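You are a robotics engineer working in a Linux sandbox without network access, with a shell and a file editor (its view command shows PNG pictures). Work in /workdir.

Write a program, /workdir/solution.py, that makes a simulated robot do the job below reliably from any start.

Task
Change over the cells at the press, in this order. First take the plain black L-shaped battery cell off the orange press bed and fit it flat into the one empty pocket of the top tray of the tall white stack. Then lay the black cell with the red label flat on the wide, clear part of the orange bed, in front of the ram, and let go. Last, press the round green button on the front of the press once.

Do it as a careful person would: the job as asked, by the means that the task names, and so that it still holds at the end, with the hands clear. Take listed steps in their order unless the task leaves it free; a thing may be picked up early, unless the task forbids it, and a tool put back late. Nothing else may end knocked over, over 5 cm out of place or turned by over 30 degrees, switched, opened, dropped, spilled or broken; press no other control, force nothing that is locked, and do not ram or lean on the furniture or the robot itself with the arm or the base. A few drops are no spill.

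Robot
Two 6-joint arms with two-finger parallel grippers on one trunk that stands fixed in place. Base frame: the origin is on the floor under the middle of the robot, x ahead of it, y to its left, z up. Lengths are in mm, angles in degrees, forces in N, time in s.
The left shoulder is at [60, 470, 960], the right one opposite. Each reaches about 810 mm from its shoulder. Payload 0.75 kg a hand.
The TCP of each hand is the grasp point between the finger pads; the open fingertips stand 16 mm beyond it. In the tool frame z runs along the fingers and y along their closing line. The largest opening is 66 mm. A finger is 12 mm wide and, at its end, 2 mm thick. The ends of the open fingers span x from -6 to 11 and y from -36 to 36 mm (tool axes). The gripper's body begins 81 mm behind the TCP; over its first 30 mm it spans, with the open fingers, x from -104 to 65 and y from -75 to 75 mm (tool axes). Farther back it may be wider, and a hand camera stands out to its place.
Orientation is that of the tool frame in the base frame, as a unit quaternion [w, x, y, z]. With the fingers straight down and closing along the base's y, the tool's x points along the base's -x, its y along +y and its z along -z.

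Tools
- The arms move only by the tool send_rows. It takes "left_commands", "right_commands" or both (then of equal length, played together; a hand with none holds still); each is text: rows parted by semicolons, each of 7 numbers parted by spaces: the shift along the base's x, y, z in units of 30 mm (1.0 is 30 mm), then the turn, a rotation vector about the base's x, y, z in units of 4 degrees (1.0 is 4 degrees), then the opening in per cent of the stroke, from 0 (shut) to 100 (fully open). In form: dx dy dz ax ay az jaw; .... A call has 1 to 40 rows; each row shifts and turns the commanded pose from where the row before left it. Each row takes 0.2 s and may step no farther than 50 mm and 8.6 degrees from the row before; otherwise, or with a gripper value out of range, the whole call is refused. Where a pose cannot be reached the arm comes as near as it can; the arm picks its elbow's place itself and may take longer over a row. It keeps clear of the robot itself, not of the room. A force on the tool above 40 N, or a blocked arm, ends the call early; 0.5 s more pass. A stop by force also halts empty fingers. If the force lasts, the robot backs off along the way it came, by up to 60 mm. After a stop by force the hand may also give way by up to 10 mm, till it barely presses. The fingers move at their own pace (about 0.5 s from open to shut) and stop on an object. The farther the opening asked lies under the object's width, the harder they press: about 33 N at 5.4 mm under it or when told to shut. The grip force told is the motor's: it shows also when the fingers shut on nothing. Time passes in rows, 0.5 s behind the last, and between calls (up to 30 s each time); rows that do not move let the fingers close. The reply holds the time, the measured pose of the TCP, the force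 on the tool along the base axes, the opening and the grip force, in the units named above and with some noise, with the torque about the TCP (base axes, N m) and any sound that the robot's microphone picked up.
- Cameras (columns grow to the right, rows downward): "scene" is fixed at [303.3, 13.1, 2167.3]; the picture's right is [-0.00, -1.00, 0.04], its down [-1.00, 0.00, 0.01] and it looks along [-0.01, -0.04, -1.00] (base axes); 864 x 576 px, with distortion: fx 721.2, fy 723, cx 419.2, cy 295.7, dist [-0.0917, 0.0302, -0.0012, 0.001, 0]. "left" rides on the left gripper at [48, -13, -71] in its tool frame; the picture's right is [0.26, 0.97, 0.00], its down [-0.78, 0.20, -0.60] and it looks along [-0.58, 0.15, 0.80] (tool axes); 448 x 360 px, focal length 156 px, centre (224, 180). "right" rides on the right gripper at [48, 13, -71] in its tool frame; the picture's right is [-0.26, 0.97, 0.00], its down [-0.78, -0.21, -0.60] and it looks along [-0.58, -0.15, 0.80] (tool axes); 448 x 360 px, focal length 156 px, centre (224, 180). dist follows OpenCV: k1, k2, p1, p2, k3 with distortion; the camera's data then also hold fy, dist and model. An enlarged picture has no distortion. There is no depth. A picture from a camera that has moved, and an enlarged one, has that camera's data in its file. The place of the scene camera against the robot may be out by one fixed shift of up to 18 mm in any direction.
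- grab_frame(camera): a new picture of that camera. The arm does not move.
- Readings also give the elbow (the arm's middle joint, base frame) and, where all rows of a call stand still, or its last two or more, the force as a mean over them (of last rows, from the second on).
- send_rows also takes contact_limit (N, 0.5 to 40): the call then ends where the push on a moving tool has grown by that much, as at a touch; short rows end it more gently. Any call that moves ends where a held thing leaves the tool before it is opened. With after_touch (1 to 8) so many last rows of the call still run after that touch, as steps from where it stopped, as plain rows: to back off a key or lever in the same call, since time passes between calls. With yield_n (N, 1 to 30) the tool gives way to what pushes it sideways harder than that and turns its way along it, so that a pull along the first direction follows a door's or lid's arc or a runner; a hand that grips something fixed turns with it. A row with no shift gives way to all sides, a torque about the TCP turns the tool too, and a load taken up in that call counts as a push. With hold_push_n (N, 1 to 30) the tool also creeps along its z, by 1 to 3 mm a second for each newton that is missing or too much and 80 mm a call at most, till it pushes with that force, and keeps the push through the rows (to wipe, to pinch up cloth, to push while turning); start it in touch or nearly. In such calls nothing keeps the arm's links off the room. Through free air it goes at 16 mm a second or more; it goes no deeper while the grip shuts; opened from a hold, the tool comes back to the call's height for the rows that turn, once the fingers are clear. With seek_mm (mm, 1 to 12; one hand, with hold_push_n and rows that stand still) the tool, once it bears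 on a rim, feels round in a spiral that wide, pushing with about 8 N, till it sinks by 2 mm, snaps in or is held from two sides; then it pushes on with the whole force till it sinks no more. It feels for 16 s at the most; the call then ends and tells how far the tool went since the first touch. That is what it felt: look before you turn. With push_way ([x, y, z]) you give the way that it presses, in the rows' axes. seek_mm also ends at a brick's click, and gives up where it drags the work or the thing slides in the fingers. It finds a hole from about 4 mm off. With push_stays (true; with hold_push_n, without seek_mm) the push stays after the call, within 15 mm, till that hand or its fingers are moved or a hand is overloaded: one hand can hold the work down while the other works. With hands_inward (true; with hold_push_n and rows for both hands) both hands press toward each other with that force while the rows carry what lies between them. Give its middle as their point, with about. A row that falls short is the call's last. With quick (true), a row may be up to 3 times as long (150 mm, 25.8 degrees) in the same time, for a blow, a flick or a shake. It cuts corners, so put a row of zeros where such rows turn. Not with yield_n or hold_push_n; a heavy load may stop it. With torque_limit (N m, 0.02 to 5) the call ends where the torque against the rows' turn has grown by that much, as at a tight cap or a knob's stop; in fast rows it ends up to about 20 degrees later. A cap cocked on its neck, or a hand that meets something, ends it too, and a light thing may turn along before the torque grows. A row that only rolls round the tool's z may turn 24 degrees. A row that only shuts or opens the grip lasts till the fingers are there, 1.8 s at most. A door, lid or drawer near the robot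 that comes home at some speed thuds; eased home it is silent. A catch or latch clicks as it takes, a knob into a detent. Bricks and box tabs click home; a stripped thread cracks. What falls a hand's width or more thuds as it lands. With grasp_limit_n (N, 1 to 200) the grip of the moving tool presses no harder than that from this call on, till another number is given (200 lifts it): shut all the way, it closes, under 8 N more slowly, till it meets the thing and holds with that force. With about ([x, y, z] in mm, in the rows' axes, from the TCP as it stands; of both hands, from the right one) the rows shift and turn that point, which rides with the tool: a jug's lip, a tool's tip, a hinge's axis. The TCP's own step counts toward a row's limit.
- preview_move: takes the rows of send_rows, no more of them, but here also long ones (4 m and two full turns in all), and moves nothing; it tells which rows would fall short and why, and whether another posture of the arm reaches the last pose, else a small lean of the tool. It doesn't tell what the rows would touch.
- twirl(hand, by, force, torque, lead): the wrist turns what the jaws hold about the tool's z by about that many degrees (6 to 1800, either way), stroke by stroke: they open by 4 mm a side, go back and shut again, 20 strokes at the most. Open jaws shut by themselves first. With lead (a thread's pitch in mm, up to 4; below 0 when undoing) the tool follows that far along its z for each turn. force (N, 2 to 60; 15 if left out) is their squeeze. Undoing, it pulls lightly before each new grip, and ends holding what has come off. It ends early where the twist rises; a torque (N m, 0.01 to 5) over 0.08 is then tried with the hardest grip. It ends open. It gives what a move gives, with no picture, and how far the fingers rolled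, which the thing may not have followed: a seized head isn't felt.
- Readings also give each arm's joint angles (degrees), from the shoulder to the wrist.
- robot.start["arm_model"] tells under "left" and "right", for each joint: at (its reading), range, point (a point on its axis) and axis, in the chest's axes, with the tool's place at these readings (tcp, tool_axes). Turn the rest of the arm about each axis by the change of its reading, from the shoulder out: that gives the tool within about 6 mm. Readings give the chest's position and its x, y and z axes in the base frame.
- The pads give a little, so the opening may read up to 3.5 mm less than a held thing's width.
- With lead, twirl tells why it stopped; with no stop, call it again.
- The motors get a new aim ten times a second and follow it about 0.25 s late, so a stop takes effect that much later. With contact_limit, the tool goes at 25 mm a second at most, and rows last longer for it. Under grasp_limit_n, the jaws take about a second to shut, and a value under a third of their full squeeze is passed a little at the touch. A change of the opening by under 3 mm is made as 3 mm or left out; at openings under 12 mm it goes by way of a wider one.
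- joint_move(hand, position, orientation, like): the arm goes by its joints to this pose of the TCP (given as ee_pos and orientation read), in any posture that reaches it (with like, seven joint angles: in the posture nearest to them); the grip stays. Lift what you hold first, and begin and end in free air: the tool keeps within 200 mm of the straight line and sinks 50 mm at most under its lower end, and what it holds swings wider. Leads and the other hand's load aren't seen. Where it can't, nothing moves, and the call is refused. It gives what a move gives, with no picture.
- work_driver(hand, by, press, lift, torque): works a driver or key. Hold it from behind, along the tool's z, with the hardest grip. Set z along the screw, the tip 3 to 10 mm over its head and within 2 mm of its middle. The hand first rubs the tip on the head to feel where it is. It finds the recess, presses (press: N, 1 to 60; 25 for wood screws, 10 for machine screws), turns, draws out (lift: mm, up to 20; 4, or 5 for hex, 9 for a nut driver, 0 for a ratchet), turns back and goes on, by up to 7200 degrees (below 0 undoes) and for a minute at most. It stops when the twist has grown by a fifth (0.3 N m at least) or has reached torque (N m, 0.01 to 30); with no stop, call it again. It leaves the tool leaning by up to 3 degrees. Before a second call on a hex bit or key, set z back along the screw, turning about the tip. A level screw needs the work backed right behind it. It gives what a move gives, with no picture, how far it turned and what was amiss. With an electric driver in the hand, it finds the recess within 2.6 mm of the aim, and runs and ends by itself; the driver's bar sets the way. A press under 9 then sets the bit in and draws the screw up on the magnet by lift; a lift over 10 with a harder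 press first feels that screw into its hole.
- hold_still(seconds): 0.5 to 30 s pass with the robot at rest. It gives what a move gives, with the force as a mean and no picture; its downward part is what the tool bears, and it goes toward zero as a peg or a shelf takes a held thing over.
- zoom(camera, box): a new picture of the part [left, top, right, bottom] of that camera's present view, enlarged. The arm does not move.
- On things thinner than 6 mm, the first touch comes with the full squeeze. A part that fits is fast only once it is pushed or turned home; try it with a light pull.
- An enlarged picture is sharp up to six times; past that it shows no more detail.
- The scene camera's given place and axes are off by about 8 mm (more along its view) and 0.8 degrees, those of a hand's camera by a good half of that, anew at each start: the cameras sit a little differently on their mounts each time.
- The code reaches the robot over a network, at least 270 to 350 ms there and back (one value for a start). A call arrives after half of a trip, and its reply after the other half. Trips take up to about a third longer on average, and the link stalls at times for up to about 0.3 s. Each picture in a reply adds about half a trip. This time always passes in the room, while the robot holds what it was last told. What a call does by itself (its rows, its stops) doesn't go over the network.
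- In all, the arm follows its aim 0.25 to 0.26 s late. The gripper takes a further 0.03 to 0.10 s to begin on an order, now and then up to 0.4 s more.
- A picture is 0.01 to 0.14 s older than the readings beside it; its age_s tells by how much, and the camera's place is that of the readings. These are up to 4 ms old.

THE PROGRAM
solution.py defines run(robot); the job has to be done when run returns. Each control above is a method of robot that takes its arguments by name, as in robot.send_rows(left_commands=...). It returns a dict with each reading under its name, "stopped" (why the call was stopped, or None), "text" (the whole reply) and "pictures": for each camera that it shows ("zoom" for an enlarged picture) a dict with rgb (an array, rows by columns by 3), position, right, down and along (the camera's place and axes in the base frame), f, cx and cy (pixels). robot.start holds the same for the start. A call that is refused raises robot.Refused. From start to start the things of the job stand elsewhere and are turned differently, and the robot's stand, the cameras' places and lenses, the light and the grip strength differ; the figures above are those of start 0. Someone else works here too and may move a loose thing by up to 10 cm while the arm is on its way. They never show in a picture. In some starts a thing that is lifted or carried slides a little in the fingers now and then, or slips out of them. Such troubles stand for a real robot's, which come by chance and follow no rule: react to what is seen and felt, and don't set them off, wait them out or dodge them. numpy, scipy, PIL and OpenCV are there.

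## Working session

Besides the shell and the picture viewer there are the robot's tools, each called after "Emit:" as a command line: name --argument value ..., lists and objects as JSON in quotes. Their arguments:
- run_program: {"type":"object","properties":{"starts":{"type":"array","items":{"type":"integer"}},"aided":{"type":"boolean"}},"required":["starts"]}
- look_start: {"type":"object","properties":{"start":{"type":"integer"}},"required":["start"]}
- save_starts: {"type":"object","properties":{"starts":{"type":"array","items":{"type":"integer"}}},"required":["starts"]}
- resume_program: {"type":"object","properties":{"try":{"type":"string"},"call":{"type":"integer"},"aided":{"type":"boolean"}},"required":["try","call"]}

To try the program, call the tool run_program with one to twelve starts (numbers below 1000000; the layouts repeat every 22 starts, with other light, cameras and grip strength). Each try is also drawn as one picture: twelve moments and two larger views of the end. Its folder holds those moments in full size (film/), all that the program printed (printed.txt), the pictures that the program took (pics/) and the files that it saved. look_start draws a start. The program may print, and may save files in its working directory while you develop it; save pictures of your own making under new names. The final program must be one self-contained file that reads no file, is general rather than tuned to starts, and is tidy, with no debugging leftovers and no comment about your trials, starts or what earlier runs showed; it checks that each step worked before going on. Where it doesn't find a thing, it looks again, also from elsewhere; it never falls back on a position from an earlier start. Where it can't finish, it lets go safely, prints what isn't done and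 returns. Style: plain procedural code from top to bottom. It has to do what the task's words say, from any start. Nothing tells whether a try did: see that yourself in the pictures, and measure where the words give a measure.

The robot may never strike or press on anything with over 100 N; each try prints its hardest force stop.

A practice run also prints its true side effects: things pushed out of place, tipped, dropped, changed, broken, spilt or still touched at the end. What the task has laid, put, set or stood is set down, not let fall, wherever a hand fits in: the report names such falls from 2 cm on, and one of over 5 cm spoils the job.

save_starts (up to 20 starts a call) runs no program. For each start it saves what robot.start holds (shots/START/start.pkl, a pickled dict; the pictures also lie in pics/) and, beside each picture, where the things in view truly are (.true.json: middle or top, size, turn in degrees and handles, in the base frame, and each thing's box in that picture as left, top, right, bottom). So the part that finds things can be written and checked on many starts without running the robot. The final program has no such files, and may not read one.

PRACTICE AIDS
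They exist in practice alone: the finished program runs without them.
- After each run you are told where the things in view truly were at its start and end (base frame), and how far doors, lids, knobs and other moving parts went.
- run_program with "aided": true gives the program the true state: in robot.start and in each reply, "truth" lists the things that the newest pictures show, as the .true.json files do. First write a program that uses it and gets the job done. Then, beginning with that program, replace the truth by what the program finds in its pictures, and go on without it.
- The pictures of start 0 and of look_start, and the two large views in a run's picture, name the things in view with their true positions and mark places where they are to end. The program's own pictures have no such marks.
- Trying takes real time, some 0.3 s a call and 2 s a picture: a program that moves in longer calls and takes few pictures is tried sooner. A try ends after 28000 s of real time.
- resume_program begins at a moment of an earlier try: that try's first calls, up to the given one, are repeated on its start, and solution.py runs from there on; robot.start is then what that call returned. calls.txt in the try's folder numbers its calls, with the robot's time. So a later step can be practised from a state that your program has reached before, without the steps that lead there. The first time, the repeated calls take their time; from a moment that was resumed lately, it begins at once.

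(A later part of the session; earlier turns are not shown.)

```bash
cd /workdir; cat src/30_vis.py src/40_find.py
```

```text
# ---------------------------------------------------------------- pictures

def camera_pose(picture):
    result = pose(picture["position"])
    axes = np.transpose([picture["right"], picture["down"], picture["along"]])
    result[:3, :3] = Rotation.from_matrix(axes).as_matrix()
    return result


def pixels(picture, points):
    """Where points, given in the camera's frame, show in the picture."""
    middle = np.array([picture["cx"], picture["cy"]]) - 0.5
    return points[..., :2] / np.maximum(points[..., 2:], 1.0) * picture["f"] + middle


def sample(image, places, outside=None):
    places = np.clip(places, -1e4, 1e4).astype(np.float32)
    border = cv2.BORDER_REPLICATE if outside is None else cv2.BORDER_CONSTANT
    return cv2.remap(image, places[..., 0], places[..., 1], cv2.INTER_LINEAR,
                     borderMode=border, borderValue=outside or 0)


def take(robot, camera, points=None):
    """A picture without distortion, enlarged round points given in the camera's frame.
    Its 'eye' is the camera's pose and its 'clear' marks the pixels that are not hidden."""
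    whole = robot.start["pictures"][camera]
    size = np.array(whole["rgb"].shape[1::-1])
    corner, span = np.zeros(2), size
    if points is not None:
        places = np.clip(pixels(whole, points), 0, size)
        low, high = places.min(0), places.max(0)
        span = size * np.clip(((high - low) / size).max(), 0.2, 1)
        corner = np.clip((low + high - span) / 2, 0, size - span)
    box = [int(round(edge)) for edge in (*corner, *(corner + span))]
    picture = dict(robot.zoom(camera=camera, box=box)["pictures"]["zoom"])
    picture["eye"] = camera_pose(picture)
    picture["clear"] = np.ones(picture["rgb"].shape[:2], np.float32)
    return picture


def hide(picture, points, margin):
    """Leave out the part of a picture that a body covers, given by its corners in the room."""
    corners = pixels(picture, apply(inv(picture["eye"]), points)).clip(-2e4, 2e4).astype(np.int32)
    picture["clear"] = picture["clear"].copy()
    hull = cv2.convexHull(corners)
    cv2.fillConvexPoly(picture["clear"], hull, 0)
    cv2.polylines(picture["clear"], [hull], True, 0, int(2 * picture["f"] * np.radians(margin)) + 1)


def look_down(robot):
    """The scene camera's picture of the work area."""
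    area = [[WORK_MIDDLE[0] + x, WORK_MIDDLE[1] + y, LEVEL["bench"]]
            for x in (-WORK_REACH / 2, WORK_REACH / 2) for y in (-WORK_REACH, WORK_REACH)]
    return take(robot, "scene", apply(inv(camera_pose(robot.start["pictures"]["scene"])), area))


def look(arm):
    """A picture of the hand's camera, with the fingers left out."""
    picture, tool = take(arm["robot"], arm["hand"]), true_pose(arm)
    picture["eye"] = tool @ arm["mount"]
    finger = FINGER_HULL + [0, reading(arm, "grip_width") / 2, 0]
    for side in (-1, 1):
        hide(picture, apply(tool, finger * [1, side, 1]), 1.3 if arm["calibrated"] else 4.5)
    return picture


def contrast(picture, ground):
    """An image in which that ground is bright and a black thing on it is dark."""
    red, green, blue = cv2.split(picture["rgb"].astype(np.float32))
    if ground == "bed":
        return red - blue
    if ground in ("bench", "button"):
        return 3 * np.maximum(green - (red + blue) / 2, -12)
    return (red + green + blue) / 3


def ground_map(picture, ground):
    """+1 where the picture shows that ground's colour, -1 where it shows something else."""
    red, green, blue = cv2.split(cv2.GaussianBlur(picture["rgb"].astype(np.float32), (0, 0), 1))
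    if ground == "bed":
        share = ((red - blue) / (red + 20) - 0.28) / 0.08
    elif ground in ("bench", "button"):
        share = ((green - np.maximum(red, blue)) / (green + 10) - 0.03) / 0.05
    else:
        white = np.minimum(np.minimum(red, green), blue)
        share = (white / np.percentile(white, 97) - 0.52) / 0.08
    return np.clip(share, -1, 1) * picture["clear"]


def search(picture, ground, shapes, place, reach, turn):
    """Match flat shapes in the plane of 'place', within a reach and a turn of it. Each shape
    is an outline with what is expected inside and round it: the ground (+) or not (-).
    Returns the best pose and its score, which is 1 for a whole and perfect match."""
    grain = 2.0 if reach < 150 else 3.0
    half = int((max(norm(shape[0], axis=1).max() for shape in shapes) + 12) / grain)
    cells = int(reach / grain)
    x, y = np.meshgrid(*[np.arange(-cells - half, cells + half + 1) * grain] * 2)
    places = pixels(picture, apply(inv(picture["eye"]) @ place, np.dstack([x, y, 0 * x])))
    view = sample(ground_map(picture, ground), places, outside=0.0)
    pattern = np.zeros((2 * half + 1,) * 2, np.float32)
    for corners, inside, around in shapes:
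        inner = np.zeros(pattern.shape, np.uint8)
        cv2.fillPoly(inner, [np.round((corners / grain + half) * 16).astype(np.int32)], 1, shift=4)
        ring = (cv2.distanceTransform(1 - inner, cv2.DIST_L2, 3) * grain <= 10) & (inner == 0)
        pattern += (inside * (inner / inner.sum()) + around * ring / ring.sum()) / 2 / len(shapes)

    def match(yaw):
        turned = cv2.warpAffine(pattern, cv2.getRotationMatrix2D((half, half), -yaw, 1), pattern.shape)
        scores = cv2.matchTemplate(view, turned, cv2.TM_CCORR)
        row, column = np.unravel_index(scores.argmax(), scores.shape)
        return float(scores.max()), (column - cells) * grain, (row - cells) * grain, yaw

    rough = max(match(float(yaw)) for yaw in range(-turn, turn + 1, 5))
    score, x, y, yaw = max(match(rough[3] + step) for step in range(-2, 3))
    return place @ pose([x, y, 0], [0, 0, yaw]), score


def outline(shape, low, high, offsets=((0, 0, 0),)):
    """Edge points of slabs: their lower and upper rim, the way along them and the way outward."""
    points, ways = [], []
    for start, end in zip(shape, shape[1:]):
        length = norm(end - start)
        for along in np.arange(3.5, length - 3, 2.5):
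            points.append([*(start + (end - start) * along / length), 0])
            ways.append([*(end - start) / length, 0])
    points = np.vstack([np.add(points, offset) for offset in offsets])
    ways = np.tile(ways, (len(offsets), 1))
    return points + [0, 0, low], points + [0, 0, high], ways, np.cross(ways, [0, 0, 1])


def finger_edges(opening):
    points, ways, outward = [], [], []
    for mirror in ([1, -1, 1], [1, 1, 1]):
        for start, end, out, count in FINGER_EDGES:
            points += list((np.linspace(start, end, count) + [0, opening / 2, 0]) * mirror)
            ways += [np.subtract(end, start) * mirror / norm(np.subtract(end, start))] * count
            outward += [np.multiply(out, mirror)] * count
    return np.array(points), np.array(points), np.array(ways), np.array(outward)


def find_steps(image, places, normals, reach):
    """The strongest rise of the image along each normal: how far off it lies, and its height."""
    offsets = np.arange(-reach - 1.5, reach + 1.6, 0.5)
    lines = places[:, None] + offsets[:, None] * normals[:, None]
    sideways = (normals[:, ::-1] * [1, -1])[:, None]
    profile = np.mean([sample(image, lines + k * sideways) for k in (-2, -1, 0, 1, 2)], axis=0)
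    rise = profile[:, 4:] - profile[:, :-4]
    peak = rise[:, 1:-1].argmax(axis=1) + 1
    before, top, after = (rise[np.arange(len(rise)), peak + k] for k in (-1, 0, 1))
    fine = np.clip((before - after) / np.minimum(before - 2 * top + after, -1e-6), -2, 2) / 4
    return offsets[2:-2][peak] + fine, top * (top >= np.maximum(before, after))


def fit(picture, image, edges, guess, doubt):
    """Refine a thing's pose so that its edges lie on rises of the image. 'doubt' tells how far
    the guess may be off along and about the thing's axes. Returns the pose, the share of the
    visible edge points that agree with it, and their number."""
    low, high, ways, outward = edges
    start, doubt = inv(picture["eye"]) @ guess, np.array(doubt, float)
    change = np.zeros(6)
    for reach in (doubt[:3].max() + 2) * np.array([1, 0.7, 0.45, 0.3, 0.15, 0, 0]):
        frame = start @ pose(change[:3], change[3:])
        facing = np.sum((inv(frame)[:3, 3] - high) * outward, axis=1) > 0
        points = np.where(facing[:, None], low, high)
        places = pixels(picture, apply(frame, points))
        seen = sample(picture["clear"], places[None], outside=0.0)[0] > 0.99
        seen &= apply(frame, points)[:, 2] > 20
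        if seen.sum() < 15:
            return guess, 0.0, 0
        points, places = points[seen], places[seen]
        normals = (pixels(picture, apply(frame, points + ways[seen])) - places)[:, ::-1] * [1, -1]
        away = pixels(picture, apply(frame, points + outward[seen])) - places
        normals *= (np.sign(np.sum(normals * away, axis=1)) / norm(normals, axis=1))[:, None]
        scale = picture["f"] / np.median(apply(frame, points)[:, 2])
        span = max(2.5, reach * scale)
        offsets, heights = find_steps(image, places, normals, round(span))
        strong = heights > max(8, 0.25 * np.percentile(heights, 70))
        found = places + offsets[:, None] * normals
        noise = max(0.35, 0.15 * scale, (span - 2.5) / 4)

        def misses(trial):
            moved = pixels(picture, apply(start @ pose(trial[:3], trial[3:]), points))
            return np.sum((moved - found) * normals, axis=1)

        def cost(trial):
            gaps = misses(trial)[strong] / noise
            return np.concatenate([np.sign(gaps) * np.sqrt(np.log1p(gaps ** 2)) / 2, trial / doubt])

        change = least_squares(cost, change, x_scale=doubt, max_nfev=15).x
    agree = strong & (abs(misses(change)) < max(1.0, 0.5 * scale))
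    return guess @ pose(change[:3], change[3:]), agree.mean(), int(agree.sum())


# ---------------------------------------------------------------- finding things

def work_area(ground, yaw=0):
    return pose([*WORK_MIDDLE, LEVEL[ground]], [0, 0, yaw])


def view_pose(arm, point, distance, lean=15):
    """The hand at a distance from a point, pointing at it from the shoulder's side."""
    return within_reach(arm, hand_pose(point, bearing(arm, point), lean) @ pose([0, 0, -distance]))


def survey(arm, find, *details):
    """Seek a thing with the scene camera and, failing that, with the hand's from above."""
    park(arm)
    for across in (None, None, 300, 0, -150):
        if across is None:
            found = find(look_down(arm["robot"]), *details)
        else:
            move(arm, view_pose(arm, [WORK_MIDDLE[0], across * arm["side"], LEVEL["bed"]], 230))
            found = find(look(arm), *details)
        if found is not None:
            return found
    return None


def find_bed(picture):
    """The press bed as a ground: its name, its pose and what it looks like."""
    shapes = [(BED, 1, -1)]
    found, score = search(picture, "bed", shapes, work_area("bed"), WORK_REACH, 40)
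    if score < 0.45:
        return None
    return {"name": "bed", "pose": found, "reach": 120, "slack": 3.0, "shapes": shapes,
            "edges": outline(BED, -BED_THICK, 0)}


def match_tray(picture, place, reach):
    """The tray with five cells and an empty pocket, as a ground, with the score of the match."""
    trays = []
    for empty, pocket in enumerate(POCKETS):
        filled = np.delete(POCKETS, empty, axis=0)
        shapes = [(CELL + other[:2], -1, 1) for other in filled] + [(CELL + pocket[:2], 2, 0)]
        found, score = search(picture, "tray", shapes, place, reach, 5)
        trays.append({"name": "tray", "pose": found, "reach": 160, "slack": 1.2, "shapes": shapes,
                      "edges": outline(CELL, *CELL_RIMS, filled), "filled": filled, "pocket": pocket,
                      "score": score})
    return max(trays, key=lambda tray: tray["score"])


def find_tray(picture):
    cell, _ = search(picture, "tray", [(CELL, -1, 1)], work_area("tray"), WORK_REACH, 180)
    tray = match_tray(picture, work_area("tray", heading(cell)), WORK_REACH)
    return tray if tray["score"] > 0.4 else None


def has_label(picture, cell):
    places = pixels(picture, apply(inv(picture["eye"]) @ cell, LABEL))
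    red, green, blue = sample(picture["rgb"].astype(np.float32), places[None])[0].T
    return np.mean(red > 1.35 * np.maximum(green, blue) + 15) > 0.15


def match_cell(picture, ground, labelled):
    """The best match of a loose cell, with or without the label, on a ground."""
    picture = dict(picture)
    for pocket in ground.get("filled", []):
        hide(picture, apply(ground["pose"], CELL_HULL + pocket), 0)
    for _ in range(4):
        rough, score = search(picture, ground["name"], [(CELL, -1, 1)], ground["pose"], ground["reach"], 180)
        if score < 0.35:
            break
        cell = measure_cell(picture, ground, rough, [6, 6, 6, 4, 4, 4])
        if cell is not None and has_label(picture, cell) == labelled:
            return cell, score
        hide(picture, apply(rough, CELL_HULL), 0)
    return None, 0.0


def find_cell(picture, grounds, labelled):
    """The ground on which the loose cell lies, and its rough pose."""
    matches = [(*match_cell(picture, ground, labelled), ground) for ground in grounds]
    cell, score, ground = max(matches, key=lambda match: match[1])
    return None if cell is None else (ground, cell)


def fix(arm, picture, ground, anew=False):
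    """Correct the hand's error by where the bed or the tray shows in its picture."""
    if "edges" not in ground:
        return True
    name, edges = ground["name"], ground["edges"]
    image = contrast(picture, name) * (-1 if name == "bed" else 1)
    fits = [fit(picture, image, edges, ground["pose"], [4, 4, 4, 2, 2, 2])]
    if fits[0][1] < 0.7:
        fits.append(fit(picture, image, edges, ground["pose"], [8, 8, 5, 3, 3, 3]))
    if anew:
        guess, _ = search(picture, name, ground["shapes"], ground["pose"], 70, 10)
        fits += [fit(picture, image, edges, guess @ pose(turn=tilt), [10, 10, 10, 4, 4, 4])
                 for tilt in ([0, 0, 0], [4, 0, 0], [-4, 0, 0], [0, 4, 0], [0, -4, 0])]
    seen, share, count = max(fits, key=lambda result: result[2])
    if share < 0.5 or count < (40 if anew else 25):
        return False
    arm["error"] = difference(read_pose(arm), ground["pose"] @ inv(seen) @ true_pose(arm))
    ground[arm["hand"]] = arm["error"]
    picture["eye"] = true_pose(arm) @ arm["mount"]
    return True


def recall(arm, ground):
    """Take up the hand's error that was last measured over a ground."""
    arm["error"] = ground.get(arm["hand"], arm["error"])


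def measure_cell(picture, ground, guess, doubt):
    """The exact pose of a cell that shows against a ground near the guess, or None."""
    edges = outline(CELL, *CELL_RIMS)
    cell, share, count = fit(picture, contrast(picture, ground["name"]), edges, guess, doubt)
    return cell if share > 0.65 and count > 25 else None


def calibrate_camera(arm, ground, spot):
    """Find where the camera sits on the hand from its view of the fingers over a bright spot."""
    for distance in (45, 35, 60):
        travel(arm, view_pose(arm, spot, distance) @ pose([distance / 2 + 10, 0, 0]))
        edges = finger_edges(reading(arm, "grip_width"))
        around = [[x, y, z] for x, z in ((22, 16), (-22, -18)) for y in (-55, 55)]
        picture = take(arm["robot"], arm["hand"], apply(inv(arm["mount"]), around))
        picture["eye"] = arm["mount"]
        fingers, share, count = fit(picture, contrast(picture, ground["name"]), edges,
                                    np.eye(4), [5, 5, 5, 0.5, 0.5, 0.5])
        if share > 0.6:
            arm["error"] = ground[arm["hand"]] = difference(read_pose(arm), true_pose(arm) @ fingers)
            arm["mount"], arm["calibrated"] = inv(fingers) @ arm["mount"], True
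            return


def visit_bed(arm, bed):
    """Look at the bed from above and measure the hand's place by it."""
    for distance in (130, 170, 100):
        travel(arm, view_pose(arm, apply(bed["pose"], CLEAR_SPOT / 2), distance))
        if fix(arm, look(arm), bed, anew=True):
            return True
    return False


def visit_tray(arm, rough):
    """Look at the tray from above: which pocket is empty, and where the hand is over it."""
    for distance in (200, 240, 160):
        travel(arm, view_pose(arm, rough["pose"][:3, 3], distance, lean=5))
        picture = look(arm)
        tray = match_tray(picture, rough["pose"], 160)
        pitch = [np.ptp(POCKETS[:, 0]), np.ptp(POCKETS[:, 1]) / 2, 1]
        rows = np.round(apply(inv(rough["pose"]), tray["pose"][:3, 3]) / pitch)
        tray["pose"] = rough["pose"] @ pose(rows * pitch)
        if fix(arm, picture, tray, anew=True):
            check = match_tray(picture, tray["pose"], 6)
            if check["score"] > 0.6 and (check["pocket"] == tray["pocket"]).all():
                return tray
    return None
```

```bash
cd /workdir; cat src/50_do.py src/60_button.py src/70_run.py
```

```text
# ---------------------------------------------------------------- moving a cell

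def look_again(arm, ground, guess):
    """Measure the hand and a loose cell from where the hand is; returns the cell and the picture."""
    picture = look(arm)
    fix(arm, picture, ground)
    return measure_cell(picture, ground, guess, [4, 4, 3, 2, 2, 2]), picture


def locate(arm, grounds, labelled, ground, guess):
    """Find the loose cell: at the guess, then near it, then anywhere.
    Returns its ground, its exact pose and the picture that shows it."""
    if guess is not None:
        cell, picture = look_again(arm, ground, guess)
        if cell is not None:
            return ground, cell, picture
    for _ in range(3):
        if guess is None:
            ground, guess = survey(arm, find_cell, grounds, labelled) or (None, None)
        if guess is None:
            break
        recall(arm, ground)
        for distance in (110, 150):
            travel(arm, view_pose(arm, guess[:3, 3], distance))
            picture = look(arm)
            if fix(arm, picture, ground, anew=True):
                cell, _ = match_cell(picture, ground, labelled)
                if cell is not None:
                    return ground, cell, picture
        guess = None
    return None, None, None


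def plan_grip(arm, cell, targets, picture, ground, failed):
    """Choose how to hold the cell across its long arm, so that the hand has reach and room at
    both ends and the fingertips come down on free ground. Returns the cost, the hand's pose in
    the cell's frame, the opening to come down with, the target and the choice made."""
    free, plans = ground_map(picture, ground["name"]), []
    for flip in (0, 180):
        for lean in (0, 8, -8, 15, -15, 22, 28, -22):
            lift = TIP_HALF_WIDTH * abs(np.sin(np.radians(lean)))
            grip = hand_pose(GRIP_POINT + [0, 0, lift], flip, lean)
            arrival, target = min((strain(arm, posture(arm, raised(place, 10) @ grip)) + rank, rank)
                                  for rank, place in enumerate(targets))
            for aside in (0, -4.5, 4.5, -9, 9):
                opening = min(STROKE, GRIP_WIDTH + 12 + 2 * abs(aside))
                tips = GRIP_POINT + [[x, aside + y * (opening / 2 + 1), 0] for x in (-5, 0, 5) for y in (-1, 1)]
                places = pixels(picture, apply(inv(picture["eye"]) @ cell, tips))
                blocked = np.mean(sample(free, places[None], outside=0.0) < -0.5)
                start = pose([0, aside, 0]) @ grip
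                cost = (strain(arm, posture(arm, raised(cell, 10) @ start)) + arrival + 20 * blocked
                        + ((lean - 5) / 15) ** 2 + abs(aside) / 9 + 6 * failed.count((flip, lean, aside)))
                plans.append((cost, start, opening, targets[target], (flip, lean, aside)))
    return min(plans, key=lambda plan: plan[0])


def pick(arm, cell, grip, opening, ground):
    """Bring the fingertips down on the ground beside the cell, grip it and lift it.
    Returns the cell's pose in the hand, or None with the hand empty and clear."""
    stopped = travel(arm, within_reach(arm, raised(cell @ grip, HOVER)))
    settled, sunk = False, np.inf
    for height in (10, -2, -4, -6, -7, None):
        cell, _ = look_again(arm, ground, cell)
        if stopped or cell is None:
            break
        miss = difference(true_pose(arm), cell @ grip)
        settled = miss[2] > (-4 if sunk < 0.5 else 0.5) and norm(miss[:2]) < 4
        if settled or height is None:
            break
        arm["opening"], level = opening, read_pose(arm)[2, 3]
        stopped = move(arm, raised(cell @ grip, height), touch=height < 0)
        sunk = level - read_pose(arm)[2, 3]
    if settled:
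        move(arm, true_pose(arm))
        held = inv(true_pose(arm)) @ cell @ pose([0, grip[1, 3] - GRIP_POINT[1], 0])
        set_opening(arm, 0)
        if holding(arm):
            move(arm, within_reach(arm, raised(true_pose(arm), HOVER)))
        if holding(arm):
            return held
    let_go(arm)
    return None


def let_go(arm):
    """Open a little where the hand is, lift it clear and open it fully."""
    if arm["opening"] < GRIP_WIDTH:
        set_opening(arm, GRIP_WIDTH + 4)
    move(arm, raised(true_pose(arm), 12), within_reach(arm, raised(true_pose(arm), HOVER)))
    set_opening(arm, STROKE)


def look_with_cell(arm, ground, held):
    """Measure the hand's pose over the ground; returns the cell's pose in the hand."""
    picture, tool = look(arm), true_pose(arm)
    for doubt in ([3, 0.7, 0.7, 1, 1.5, 1], [8, 1, 2, 1, 6, 1]):
        cell = measure_cell(picture, ground, tool @ held, doubt)
        if cell is not None:
            held = inv(tool) @ cell
            break
    hide(picture, apply(tool @ held, CELL_HULL), 1.5)
    fix(arm, picture, ground)
    return held


def put(arm, held, target, ground):
    """Carry the cell over the target, line it up, set it down and let go.
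    Returns False if it left the fingers before that."""
    recall(arm, ground)
    travel(arm, within_reach(arm, raised(target, HOVER) @ inv(held)))
    for step in range(12):
        if not holding(arm):
            break
        held = look_with_cell(arm, ground, held)
        miss = difference(true_pose(arm) @ held, target)
        off = max(norm(miss[:2]), norm(miss[3:])) / ground["slack"] / (1 + step / 8)
        if miss[2] > -2.5 and off < 2:
            break
        down = (miss[2] > -18 and off < 1) or step > 9
        move(arm, raised(target, -1.5 if down else 12) @ inv(held), touch=down)
    kept = holding(arm)
    let_go(arm)
    return kept


def lies_in_pocket(cell, pocket):
    corners = apply(inv(pocket) @ cell, np.c_[CELL, 0 * CELL[:, 0]])
    return abs(corners[:, :2] - CELL).max() < 5.5 and corners[:, 2].max() < 3


def lies_on_bed(cell, spot):
    corners = apply(inv(spot) @ cell, np.c_[CELL, 0 * CELL[:, 0]])
    return abs(corners[:, :2]).max() < CLEAR_REACH and corners[:, 2].max() < 4


def transfer(arm, labelled, grounds, goal, targets, lies_right):
    """Move a cell to one of the targets on the goal's ground, until it is seen to lie right."""
    ground, cell, failed = None, None, []
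    for tries_left in range(8, -1, -1):
        ground, cell, picture = locate(arm, grounds, labelled, ground, cell)
        if cell is None:
            return False
        if ground is goal and lies_right(cell, targets[0]):
            return True
        cost, grip, opening, target, choice = plan_grip(arm, cell, targets, picture, ground, failed)
        if cost > 60 or not tries_left:
            return False
        held = pick(arm, cell, grip, opening, ground)
        if held is None:
            failed.append(choice)
        else:
            ground, cell = (goal, target) if put(arm, held, target, goal) else (None, None)


# ---------------------------------------------------------------- the button

def look_at(arm, points):
    """An enlarged picture of the hand's camera round points in the room."""
    eye = true_pose(arm) @ arm["mount"]
    picture = take(arm["robot"], arm["hand"], apply(inv(eye), points))
    picture["eye"] = eye
    return picture


def measure_button(arm, guess):
    """The pose of the green disc near a guess, or None."""
    picture = look_at(arm, apply(guess, [[x, y, 0] for x in (-35, 35) for y in (-35, 35)]))
    outward = np.array([[np.cos(angle), np.sin(angle), 0] for angle in np.radians(range(0, 360, 8))])
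    rim = BUTTON_RADIUS * outward
    rough, score = search(picture, "button", [(rim[:, :2], 1, -1)], guess, 24, 0)
    rough[:3, :3] = guess[:3, :3]
    edges = rim, rim, np.cross([0, 0, 1], outward), outward
    face, share, _ = fit(picture, -contrast(picture, "button"), edges, rough, [3, 3, 3, 0.3, 0.3, 0.1])
    return face if score > 0.4 and share > 0.6 else None


def read_counter(arm, face):
    """Which parts of the press's stroke counter are lit, at two pixels a millimetre."""
    low, high = COUNTER
    x, y = np.meshgrid(np.arange(low[0], high[0], 0.5), np.arange(low[1], high[1], 0.5), indexing="ij")
    points = apply(face, np.dstack([x, y, 0 * x + low[2]]))
    picture = look_at(arm, points.reshape(-1, 3))
    red = sample(picture["rgb"], pixels(picture, apply(inv(picture["eye"]), points)))[..., 0]
    return (red > max(120, 0.75 * np.percentile(red, 98))).astype(np.uint8)


def counter_changed(before, after):
    """Whether a digit has changed, however the two views are laid on each other."""
    def unmatched(first, second):
        return int(np.sum(first > cv2.dilate(second, np.ones((3, 3), np.uint8))))

    shifted = [np.roll(after, (x, y), (0, 1)) for x in range(-6, 7) for y in range(-8, 9)]
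    least = min(unmatched(before, other) + unmatched(other, before) for other in shifted)
    return min(before.sum(), after.sum()) > 100 and least > 15


def before_button(face, distance):
    """The hand with the leading corner of its fingertips this far before the button's middle."""
    lean = np.radians(abs(BUTTON_LEAN))
    corner = TIP_HALF_WIDTH * np.array([np.cos(lean), 0, -np.sin(lean)])
    return face @ hand_pose([0, 0, distance] - corner, 0, BUTTON_LEAN)


def face_button(arm, face):
    """Line the open fingers up before the button; returns its pose, or None."""
    for step in range(6):
        move(arm, before_button(face, 12))
        face = measure_button(arm, face)
        if face is None or norm(difference(true_pose(arm), before_button(face, 12))[:3]) < 1.5 + step / 2:
            break
    return face


def press_button(arm, bed):
    """Press the green button, and a second time only if the press neither clicked nor counted."""
    expected = bed["pose"] @ pose(BUTTON, [0, -90, 0])
    travel(arm, before_button(expected, 70))
    for distance in (35, 50, 25):
        move(arm, before_button(expected, distance))
        face = measure_button(arm, expected)
        if face is not None:
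            break
    done, count = False, None
    for depth in (6, 9, 12, None):
        face = None if face is None else face_button(arm, face)
        if face is None:
            break
        before, count = count, read_counter(arm, face)
        done = before is not None and counter_changed(before, count)
        if done or depth is None:
            break
        set_opening(arm, 0)
        arm["sounds"] = ""
        move(arm, before_button(face, -depth), touch=True)
        move(arm, before_button(face, 20))
        set_opening(arm, STROKE)
        send(arm, [np.zeros(6)] * 12)
        done = "click" in arm["sounds"]
        if done:
            break
    move(arm, before_button(expected, 70))
    return done


# ---------------------------------------------------------------- the job

def change_over(left, right, obstacles):
    """Do the three steps in their order; returns what is not done, or None."""
    park(left)
    park(right)
    bed = survey(left, find_bed)
    if not bed:
        return "the press bed was not found; nothing was moved"
    obstacles += [(bed["pose"], *box) for box in PRESS_BOXES]
    tray = survey(left, find_tray)
    tray = tray and visit_tray(left, tray)
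    if not tray:
        return "the empty pocket was not found; nothing was moved"
    obstacles.append((tray["pose"], *STACK_BOX))
    bench = {"name": "bench", "pose": work_area("bench"), "reach": WORK_REACH}

    pocket = tray["pose"] @ pose(tray["pocket"])
    calibrate_camera(left, tray, pocket[:3, 3])
    if not transfer(left, False, [bed, tray, bench], tray, [pocket], lies_in_pocket):
        return "the plain cell is not in its pocket, the red-label cell not laid, the button not pressed"
    park(left)

    spot = bed["pose"] @ pose(CLEAR_SPOT)
    spots = [yawed(spot, yaw) for yaw in (-90, 0, 180, 90)]
    if visit_bed(right, bed):
        calibrate_camera(right, bed, spot[:3, 3])
    if not transfer(right, True, [bench, bed], bed, spots, lies_on_bed):
        return "the red-label cell does not lie on the bed, the button is not pressed"

    if not press_button(right, bed):
        return "the press did not answer to the green button"
    return None


def run(robot):
    obstacles = []
    left, right = make_arm(robot, "left", obstacles), make_arm(robot, "right", obstacles)
    missing = change_over(left, right, obstacles)
    park(left)
    park(right)
    print(f"Not done: {missing}." if missing else "Done.")
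```

```bash
cd /workdir; python3 dev/build.py; cat dev/build.py dev/wrap.py dev/sum.py dev/replay.py dev/sub.py dev/t17.py; ls shots | head -50; ls runs/013_start10 runs/013_start10/pics | head -60
```

```text
import glob,sys
src=''.join(open(f).read() for f in sorted(glob.glob('/workdir/src/*.py')))
src=src.rstrip('\n')+'\n'
open('/workdir/dev/core.py','w').write(src)
extra=''.join('\n\n'+open(f).read() for f in sys.argv[1:])
open('/workdir/solution.py','w').write(src+extra)
# ---- development wrapper: records all calls and traces the steps
import pickle as _pk, time as _tm, traceback as _tb
np.set_printoptions(precision=1, suppress=True, linewidth=200)
_LOG = []; _OUT = []
def _say(*a):
    _OUT.append(' '.join(str(x) for x in a))
class _Rec:
    def __init__(s, r): s.r = r; s.start = r.start; s.Refused = r.Refused
    def __getattr__(s, n):
        def f(**k):
            out = getattr(s.r, n)(**k)
            _LOG.append((n, k, out))
            if out.get('stopped'): _say('  STOP', len(_LOG), out['stopped'])
            for l in out.get('text', '').split('\n'):
                if 'sound' in l.lower() or 'heard' in l.lower(): _say('  SOUND', len(_LOG), l[:200])
            return out
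        return f
def _p(f):
    if f is None: return None
    return np.r_[f[:3, 3], heading(f), np.degrees(f[:2, 2]) * np.sign(f[2, 2])]
def _hook(name, show):
    old = globals()[name]
    def f(*a, **k):
        out = old(*a, **k)
        try: _say('%3d %s' % (len(_LOG), name + ('@%.0f' % a[0]['reply']['clock'] if name in ('move', 'set_opening') else '')), show(out, *a, **k))
        except Exception as e: _say(name, 'hook failed', repr(e))
        return out
    globals()[name] = f
_FITS = []
_fit = fit
def fit(picture, image, edges, guess, doubt):
    out = _fit(picture, image, edges, guess, doubt)
    _FITS.append((len(_LOG), dict(picture), edges, guess, out)); return out
_lf = lambda: '%.2f/%d' % _FITS[-1][4][1:]
_hook('find_bed', lambda o, p: o and _p(o['pose']))
_hook('match_tray', lambda o, *a: (_p(o['pose']), o['pocket'][:2], round(o['score'], 2)))
_hook('match_cell', lambda o, p, g, *a: (g['name'], _p(o[0]), round(o[1], 2)))
_hook('fix', lambda o, arm, p, g, anew=False: (g['name'], o, arm['error'], 'edges' in g and '%.2f/%d' % max((f[4][1:] for f in _FITS[-(6 if anew else 1):]), key=lambda r: r[1])))
_hook('measure_cell', lambda o, *a: (_p(o), _lf()))
_hook('calibrate_camera', lambda o, arm, *a: (arm['calibrated'], arm['mount'][:3, 3], _lf()))
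_hook('plan_grip', lambda o, *a: (round(o[0], 1), o[2], _p(o[3]), o[4]))
_hook('move', lambda o, arm, *g, touch=False: (arm['hand'][0] + 'T' * bool(touch), _p(g[-1] @ pose(TIP)), 'miss', difference(g[-1], true_pose(arm)), 'w', float(reading(arm, 'grip_width')), 'e%d' % reading(arm, 'joint angles')[3], 'F', reading(arm, 'contact_force').round()))
_hook('set_opening', lambda o, arm, w: (w, float(reading(arm, 'grip_width')), float(reading(arm, 'gripper_force'))))
_hook('pick', lambda o, *a: o is not None)
_hook('put', lambda o, *a: o)
_hook('lies_in_pocket', lambda o, c, p: (o, _p(inv(p) @ c)))
_hook('lies_on_bed', lambda o, c, p: (o, _p(inv(p) @ c)))
_hook('measure_button', lambda o, arm, g: (o is not None and (inv(g) @ o)[:3, 3], _lf()))
_hook('counter_changed', lambda o, a, b: (o, a.sum(), b.sum()))
_hook('press_button', lambda o, *a: o)
_run = run
def run(robot):
    t = _tm.process_time()
    try: _run(_Rec(robot))
    except Exception: _say(_tb.format_exc()); print(_tb.format_exc()[-900:])
    finally:
        _say('cpu', _tm.process_time() - t)
        if type(robot).__name__ != 'Replay':
            _pk.dump((robot.start, _LOG), open('log.pkl', 'wb'))
            open('trace.txt', 'w').write('\n'.join(_OUT).replace('array(', '').replace('np.float64', '').replace('np.True_', 'True').replace(',', '').replace("'", '').replace('(', '').replace(')', '').replace('   ', ' ').replace('  ', ' ') + '\n')
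import sys,glob,re
for d in sorted(glob.glob(f'/workdir/runs/{sys.argv[1]}_*'),key=lambda s:int(s.split('start')[-1])):
    try: L=open(d+'/trace.txt').read().split('\n')
    except Exception: print(d,'no trace'); continue
    ev=[]
    for l in L:
        w=l.split()
        if len(w)<2: continue
        if w[0]=='STOP': ev.append('STOP%s:%s'%(w[1],'slip' if 'left the tool' in l else re.sub(r'.*hand:? ','',l)[:48]))
        elif w[0]=='SOUND': ev.append('snd%s:%s'%(w[1],' '.join(w[3:])))
        elif w[1]=='plan_grip': ev.append('plan%s(%s;%s)'%(w[0],w[2],','.join(w[-3:])))
        elif w[1] in('pick','put','lies_in_pocket','lies_on_bed','press_button','counter_changed'):
            if 'True' not in w[2] or w[1].startswith('lies'): ev.append('%s%s=%s'%(w[1],w[0],' '.join(w[2:6]).replace('np.','')))
        elif w[1]=='calibrate_camera' and (w[2]!='True' or float(w[-1].split('/')[0])<.7): ev.append('cal'+w[2]+w[-1])
        elif w[1]=='fix' and w[3]=='False': ev.append('nofix'+w[0])
        elif 'Traceback' in l: ev.append('CRASH')
    print(d.split('/')[-1],open(d+'/printed.txt').read().strip()[-60:],'::',' '.join(ev))
# replays a logged run through the present solution.py (as long as the calls agree in kind)
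import sys,pickle,glob,os
sys.path.insert(0,'/workdir/dev')
from util import *
import numpy as np
class End(BaseException):pass
class Replay:
    replay=True
    class Refused(Exception):pass
    def __init__(s,run,upto=9999):
        s.start,s.log=pickle.load(open(sorted(glob.glob(f'/workdir/runs/{run.rstrip(chr(47))}*/log.pkl'))[0],'rb'));s.k=0;s.upto=upto
    def __getattr__(s,n):
        def f(**k):
            if s.k>=min(s.upto,len(s.log)) or s.log[s.k][0]!=n:raise End()
            s.k+=1;return s.log[s.k-1][2]
        return f
def replay(run,upto=9999,own=True):
    G={'__name__':'sol'};src=sorted(glob.glob(f'/workdir/runs/{run}*/solution.py'))[0] if own else '/workdir/solution.py'
    exec(compile(open(src).read(),src,'exec'),G)
    try:G['run'](Replay(run,upto))
    except End:pass
    return G
def overlay(G,calls,s=2):
    ims=[]
    for c in calls:
        fs=[f for f in G['_FITS'] if f[0]==c]
        if not fs: ims.append(G['_LOG'][c-1][2]['pictures']['zoom']['rgb']);continue
        p=fs[0][1];im=cv2.resize(p['rgb'],None,fx=s,fy=s,interpolation=cv2.INTER_CUBIC)
        best={}
        for f in fs:
            k=len(f[2][0])
            if k not in best or f[4][2]>=best[k][4][2]:best[k]=f
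        for _,q,e,guess,out in best.values():
            for fr,col in((guess,(255,255,0)),(out[0],(0,255,0))):
                f=np.linalg.inv(q['eye'])@fr;low,high,ways,o=e
                facing=np.sum((np.linalg.inv(f)[:3,3]-high)*o,axis=1)>0
                P=G['apply'](f,np.where(facing[:,None],low,high));pl=G['pixels'](q,P);u=(pl+.5)*s-.5
                cl=G['sample'](q['clear'],pl[None],outside=0.)[0]
                for a,z,v in zip(u,P[:,2],cl):
                    if z>10 and abs(a).max()<5000 and v>.99:cv2.circle(im,(int(round(a[0]*16)),int(round(a[1]*16))),16 if col[0]==0 else 8,col,-1,cv2.LINE_AA,4)
        ims.append(im)
    return ims
if __name__=='__main__':
    run,cols,W=sys.argv[1],int(sys.argv[2]),int(sys.argv[3]);calls=[int(a) for a in sys.argv[4:]]
    G=replay(run,max(calls)+1)
    grid(overlay(G,calls),cols,W,'/workdir/v/a.png',calls)
def sub(f,a,b,n=1):
    f='/workdir/src/'+f if '/' not in f else f
    s=open(f).read(); assert s.count(a)==n,(f,a,s.count(a)); open(f,'w').write(s.replace(a,b))
from replay import *
run=sys.argv[1]; calls=[int(a) for a in sys.argv[2:]]
s,log=pickle.load(open(f'/workdir/runs/{run}/log.pkl','rb'))
for c in calls:
    n,k,o=log[c-1]; print(c,n,str(k)[:300]); print(' ',' | '.join(l for l in o['text'].split('\n') if any(w in l for w in('clock','force','stop','heard','width','moment'))))
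0
1
10
11
12
13
14
15
16
17
18
19
2
20
21
22
23
3
4
5
6
7
8
9
runs/013_start10:
calls.txt
film
film.png
log.pkl
pics
printed.txt
solution.py
trace.txt

runs/013_start10/pics:
000_left.json
000_left.png
000_right.json
000_right.png
000_scene.json
000_scene.png
005_zoom.json
005_zoom.png
006_zoom.json
006_zoom.png
009_zoom.json
009_zoom.png
012_zoom.json
012_zoom.png
015_zoom.json
015_zoom.png
018_zoom.json
018_zoom.png
021_zoom.json
021_zoom.png
023_zoom.json
023_zoom.png
026_zoom.json
026_zoom.png
028_zoom.json
028_zoom.png
031_zoom.json
031_zoom.png
045_zoom.json
045_zoom.png
048_zoom.json
048_zoom.png
051_zoom.json
051_zoom.png
053_zoom.json
053_zoom.png
056_zoom.json
056_zoom.png
062_zoom.json
062_zoom.png
065_zoom.json
065_zoom.png
067_zoom.json
067_zoom.png
072_zoom.json
072_zoom.png
077_zoom.json
077_zoom.png
079_zoom.json
```

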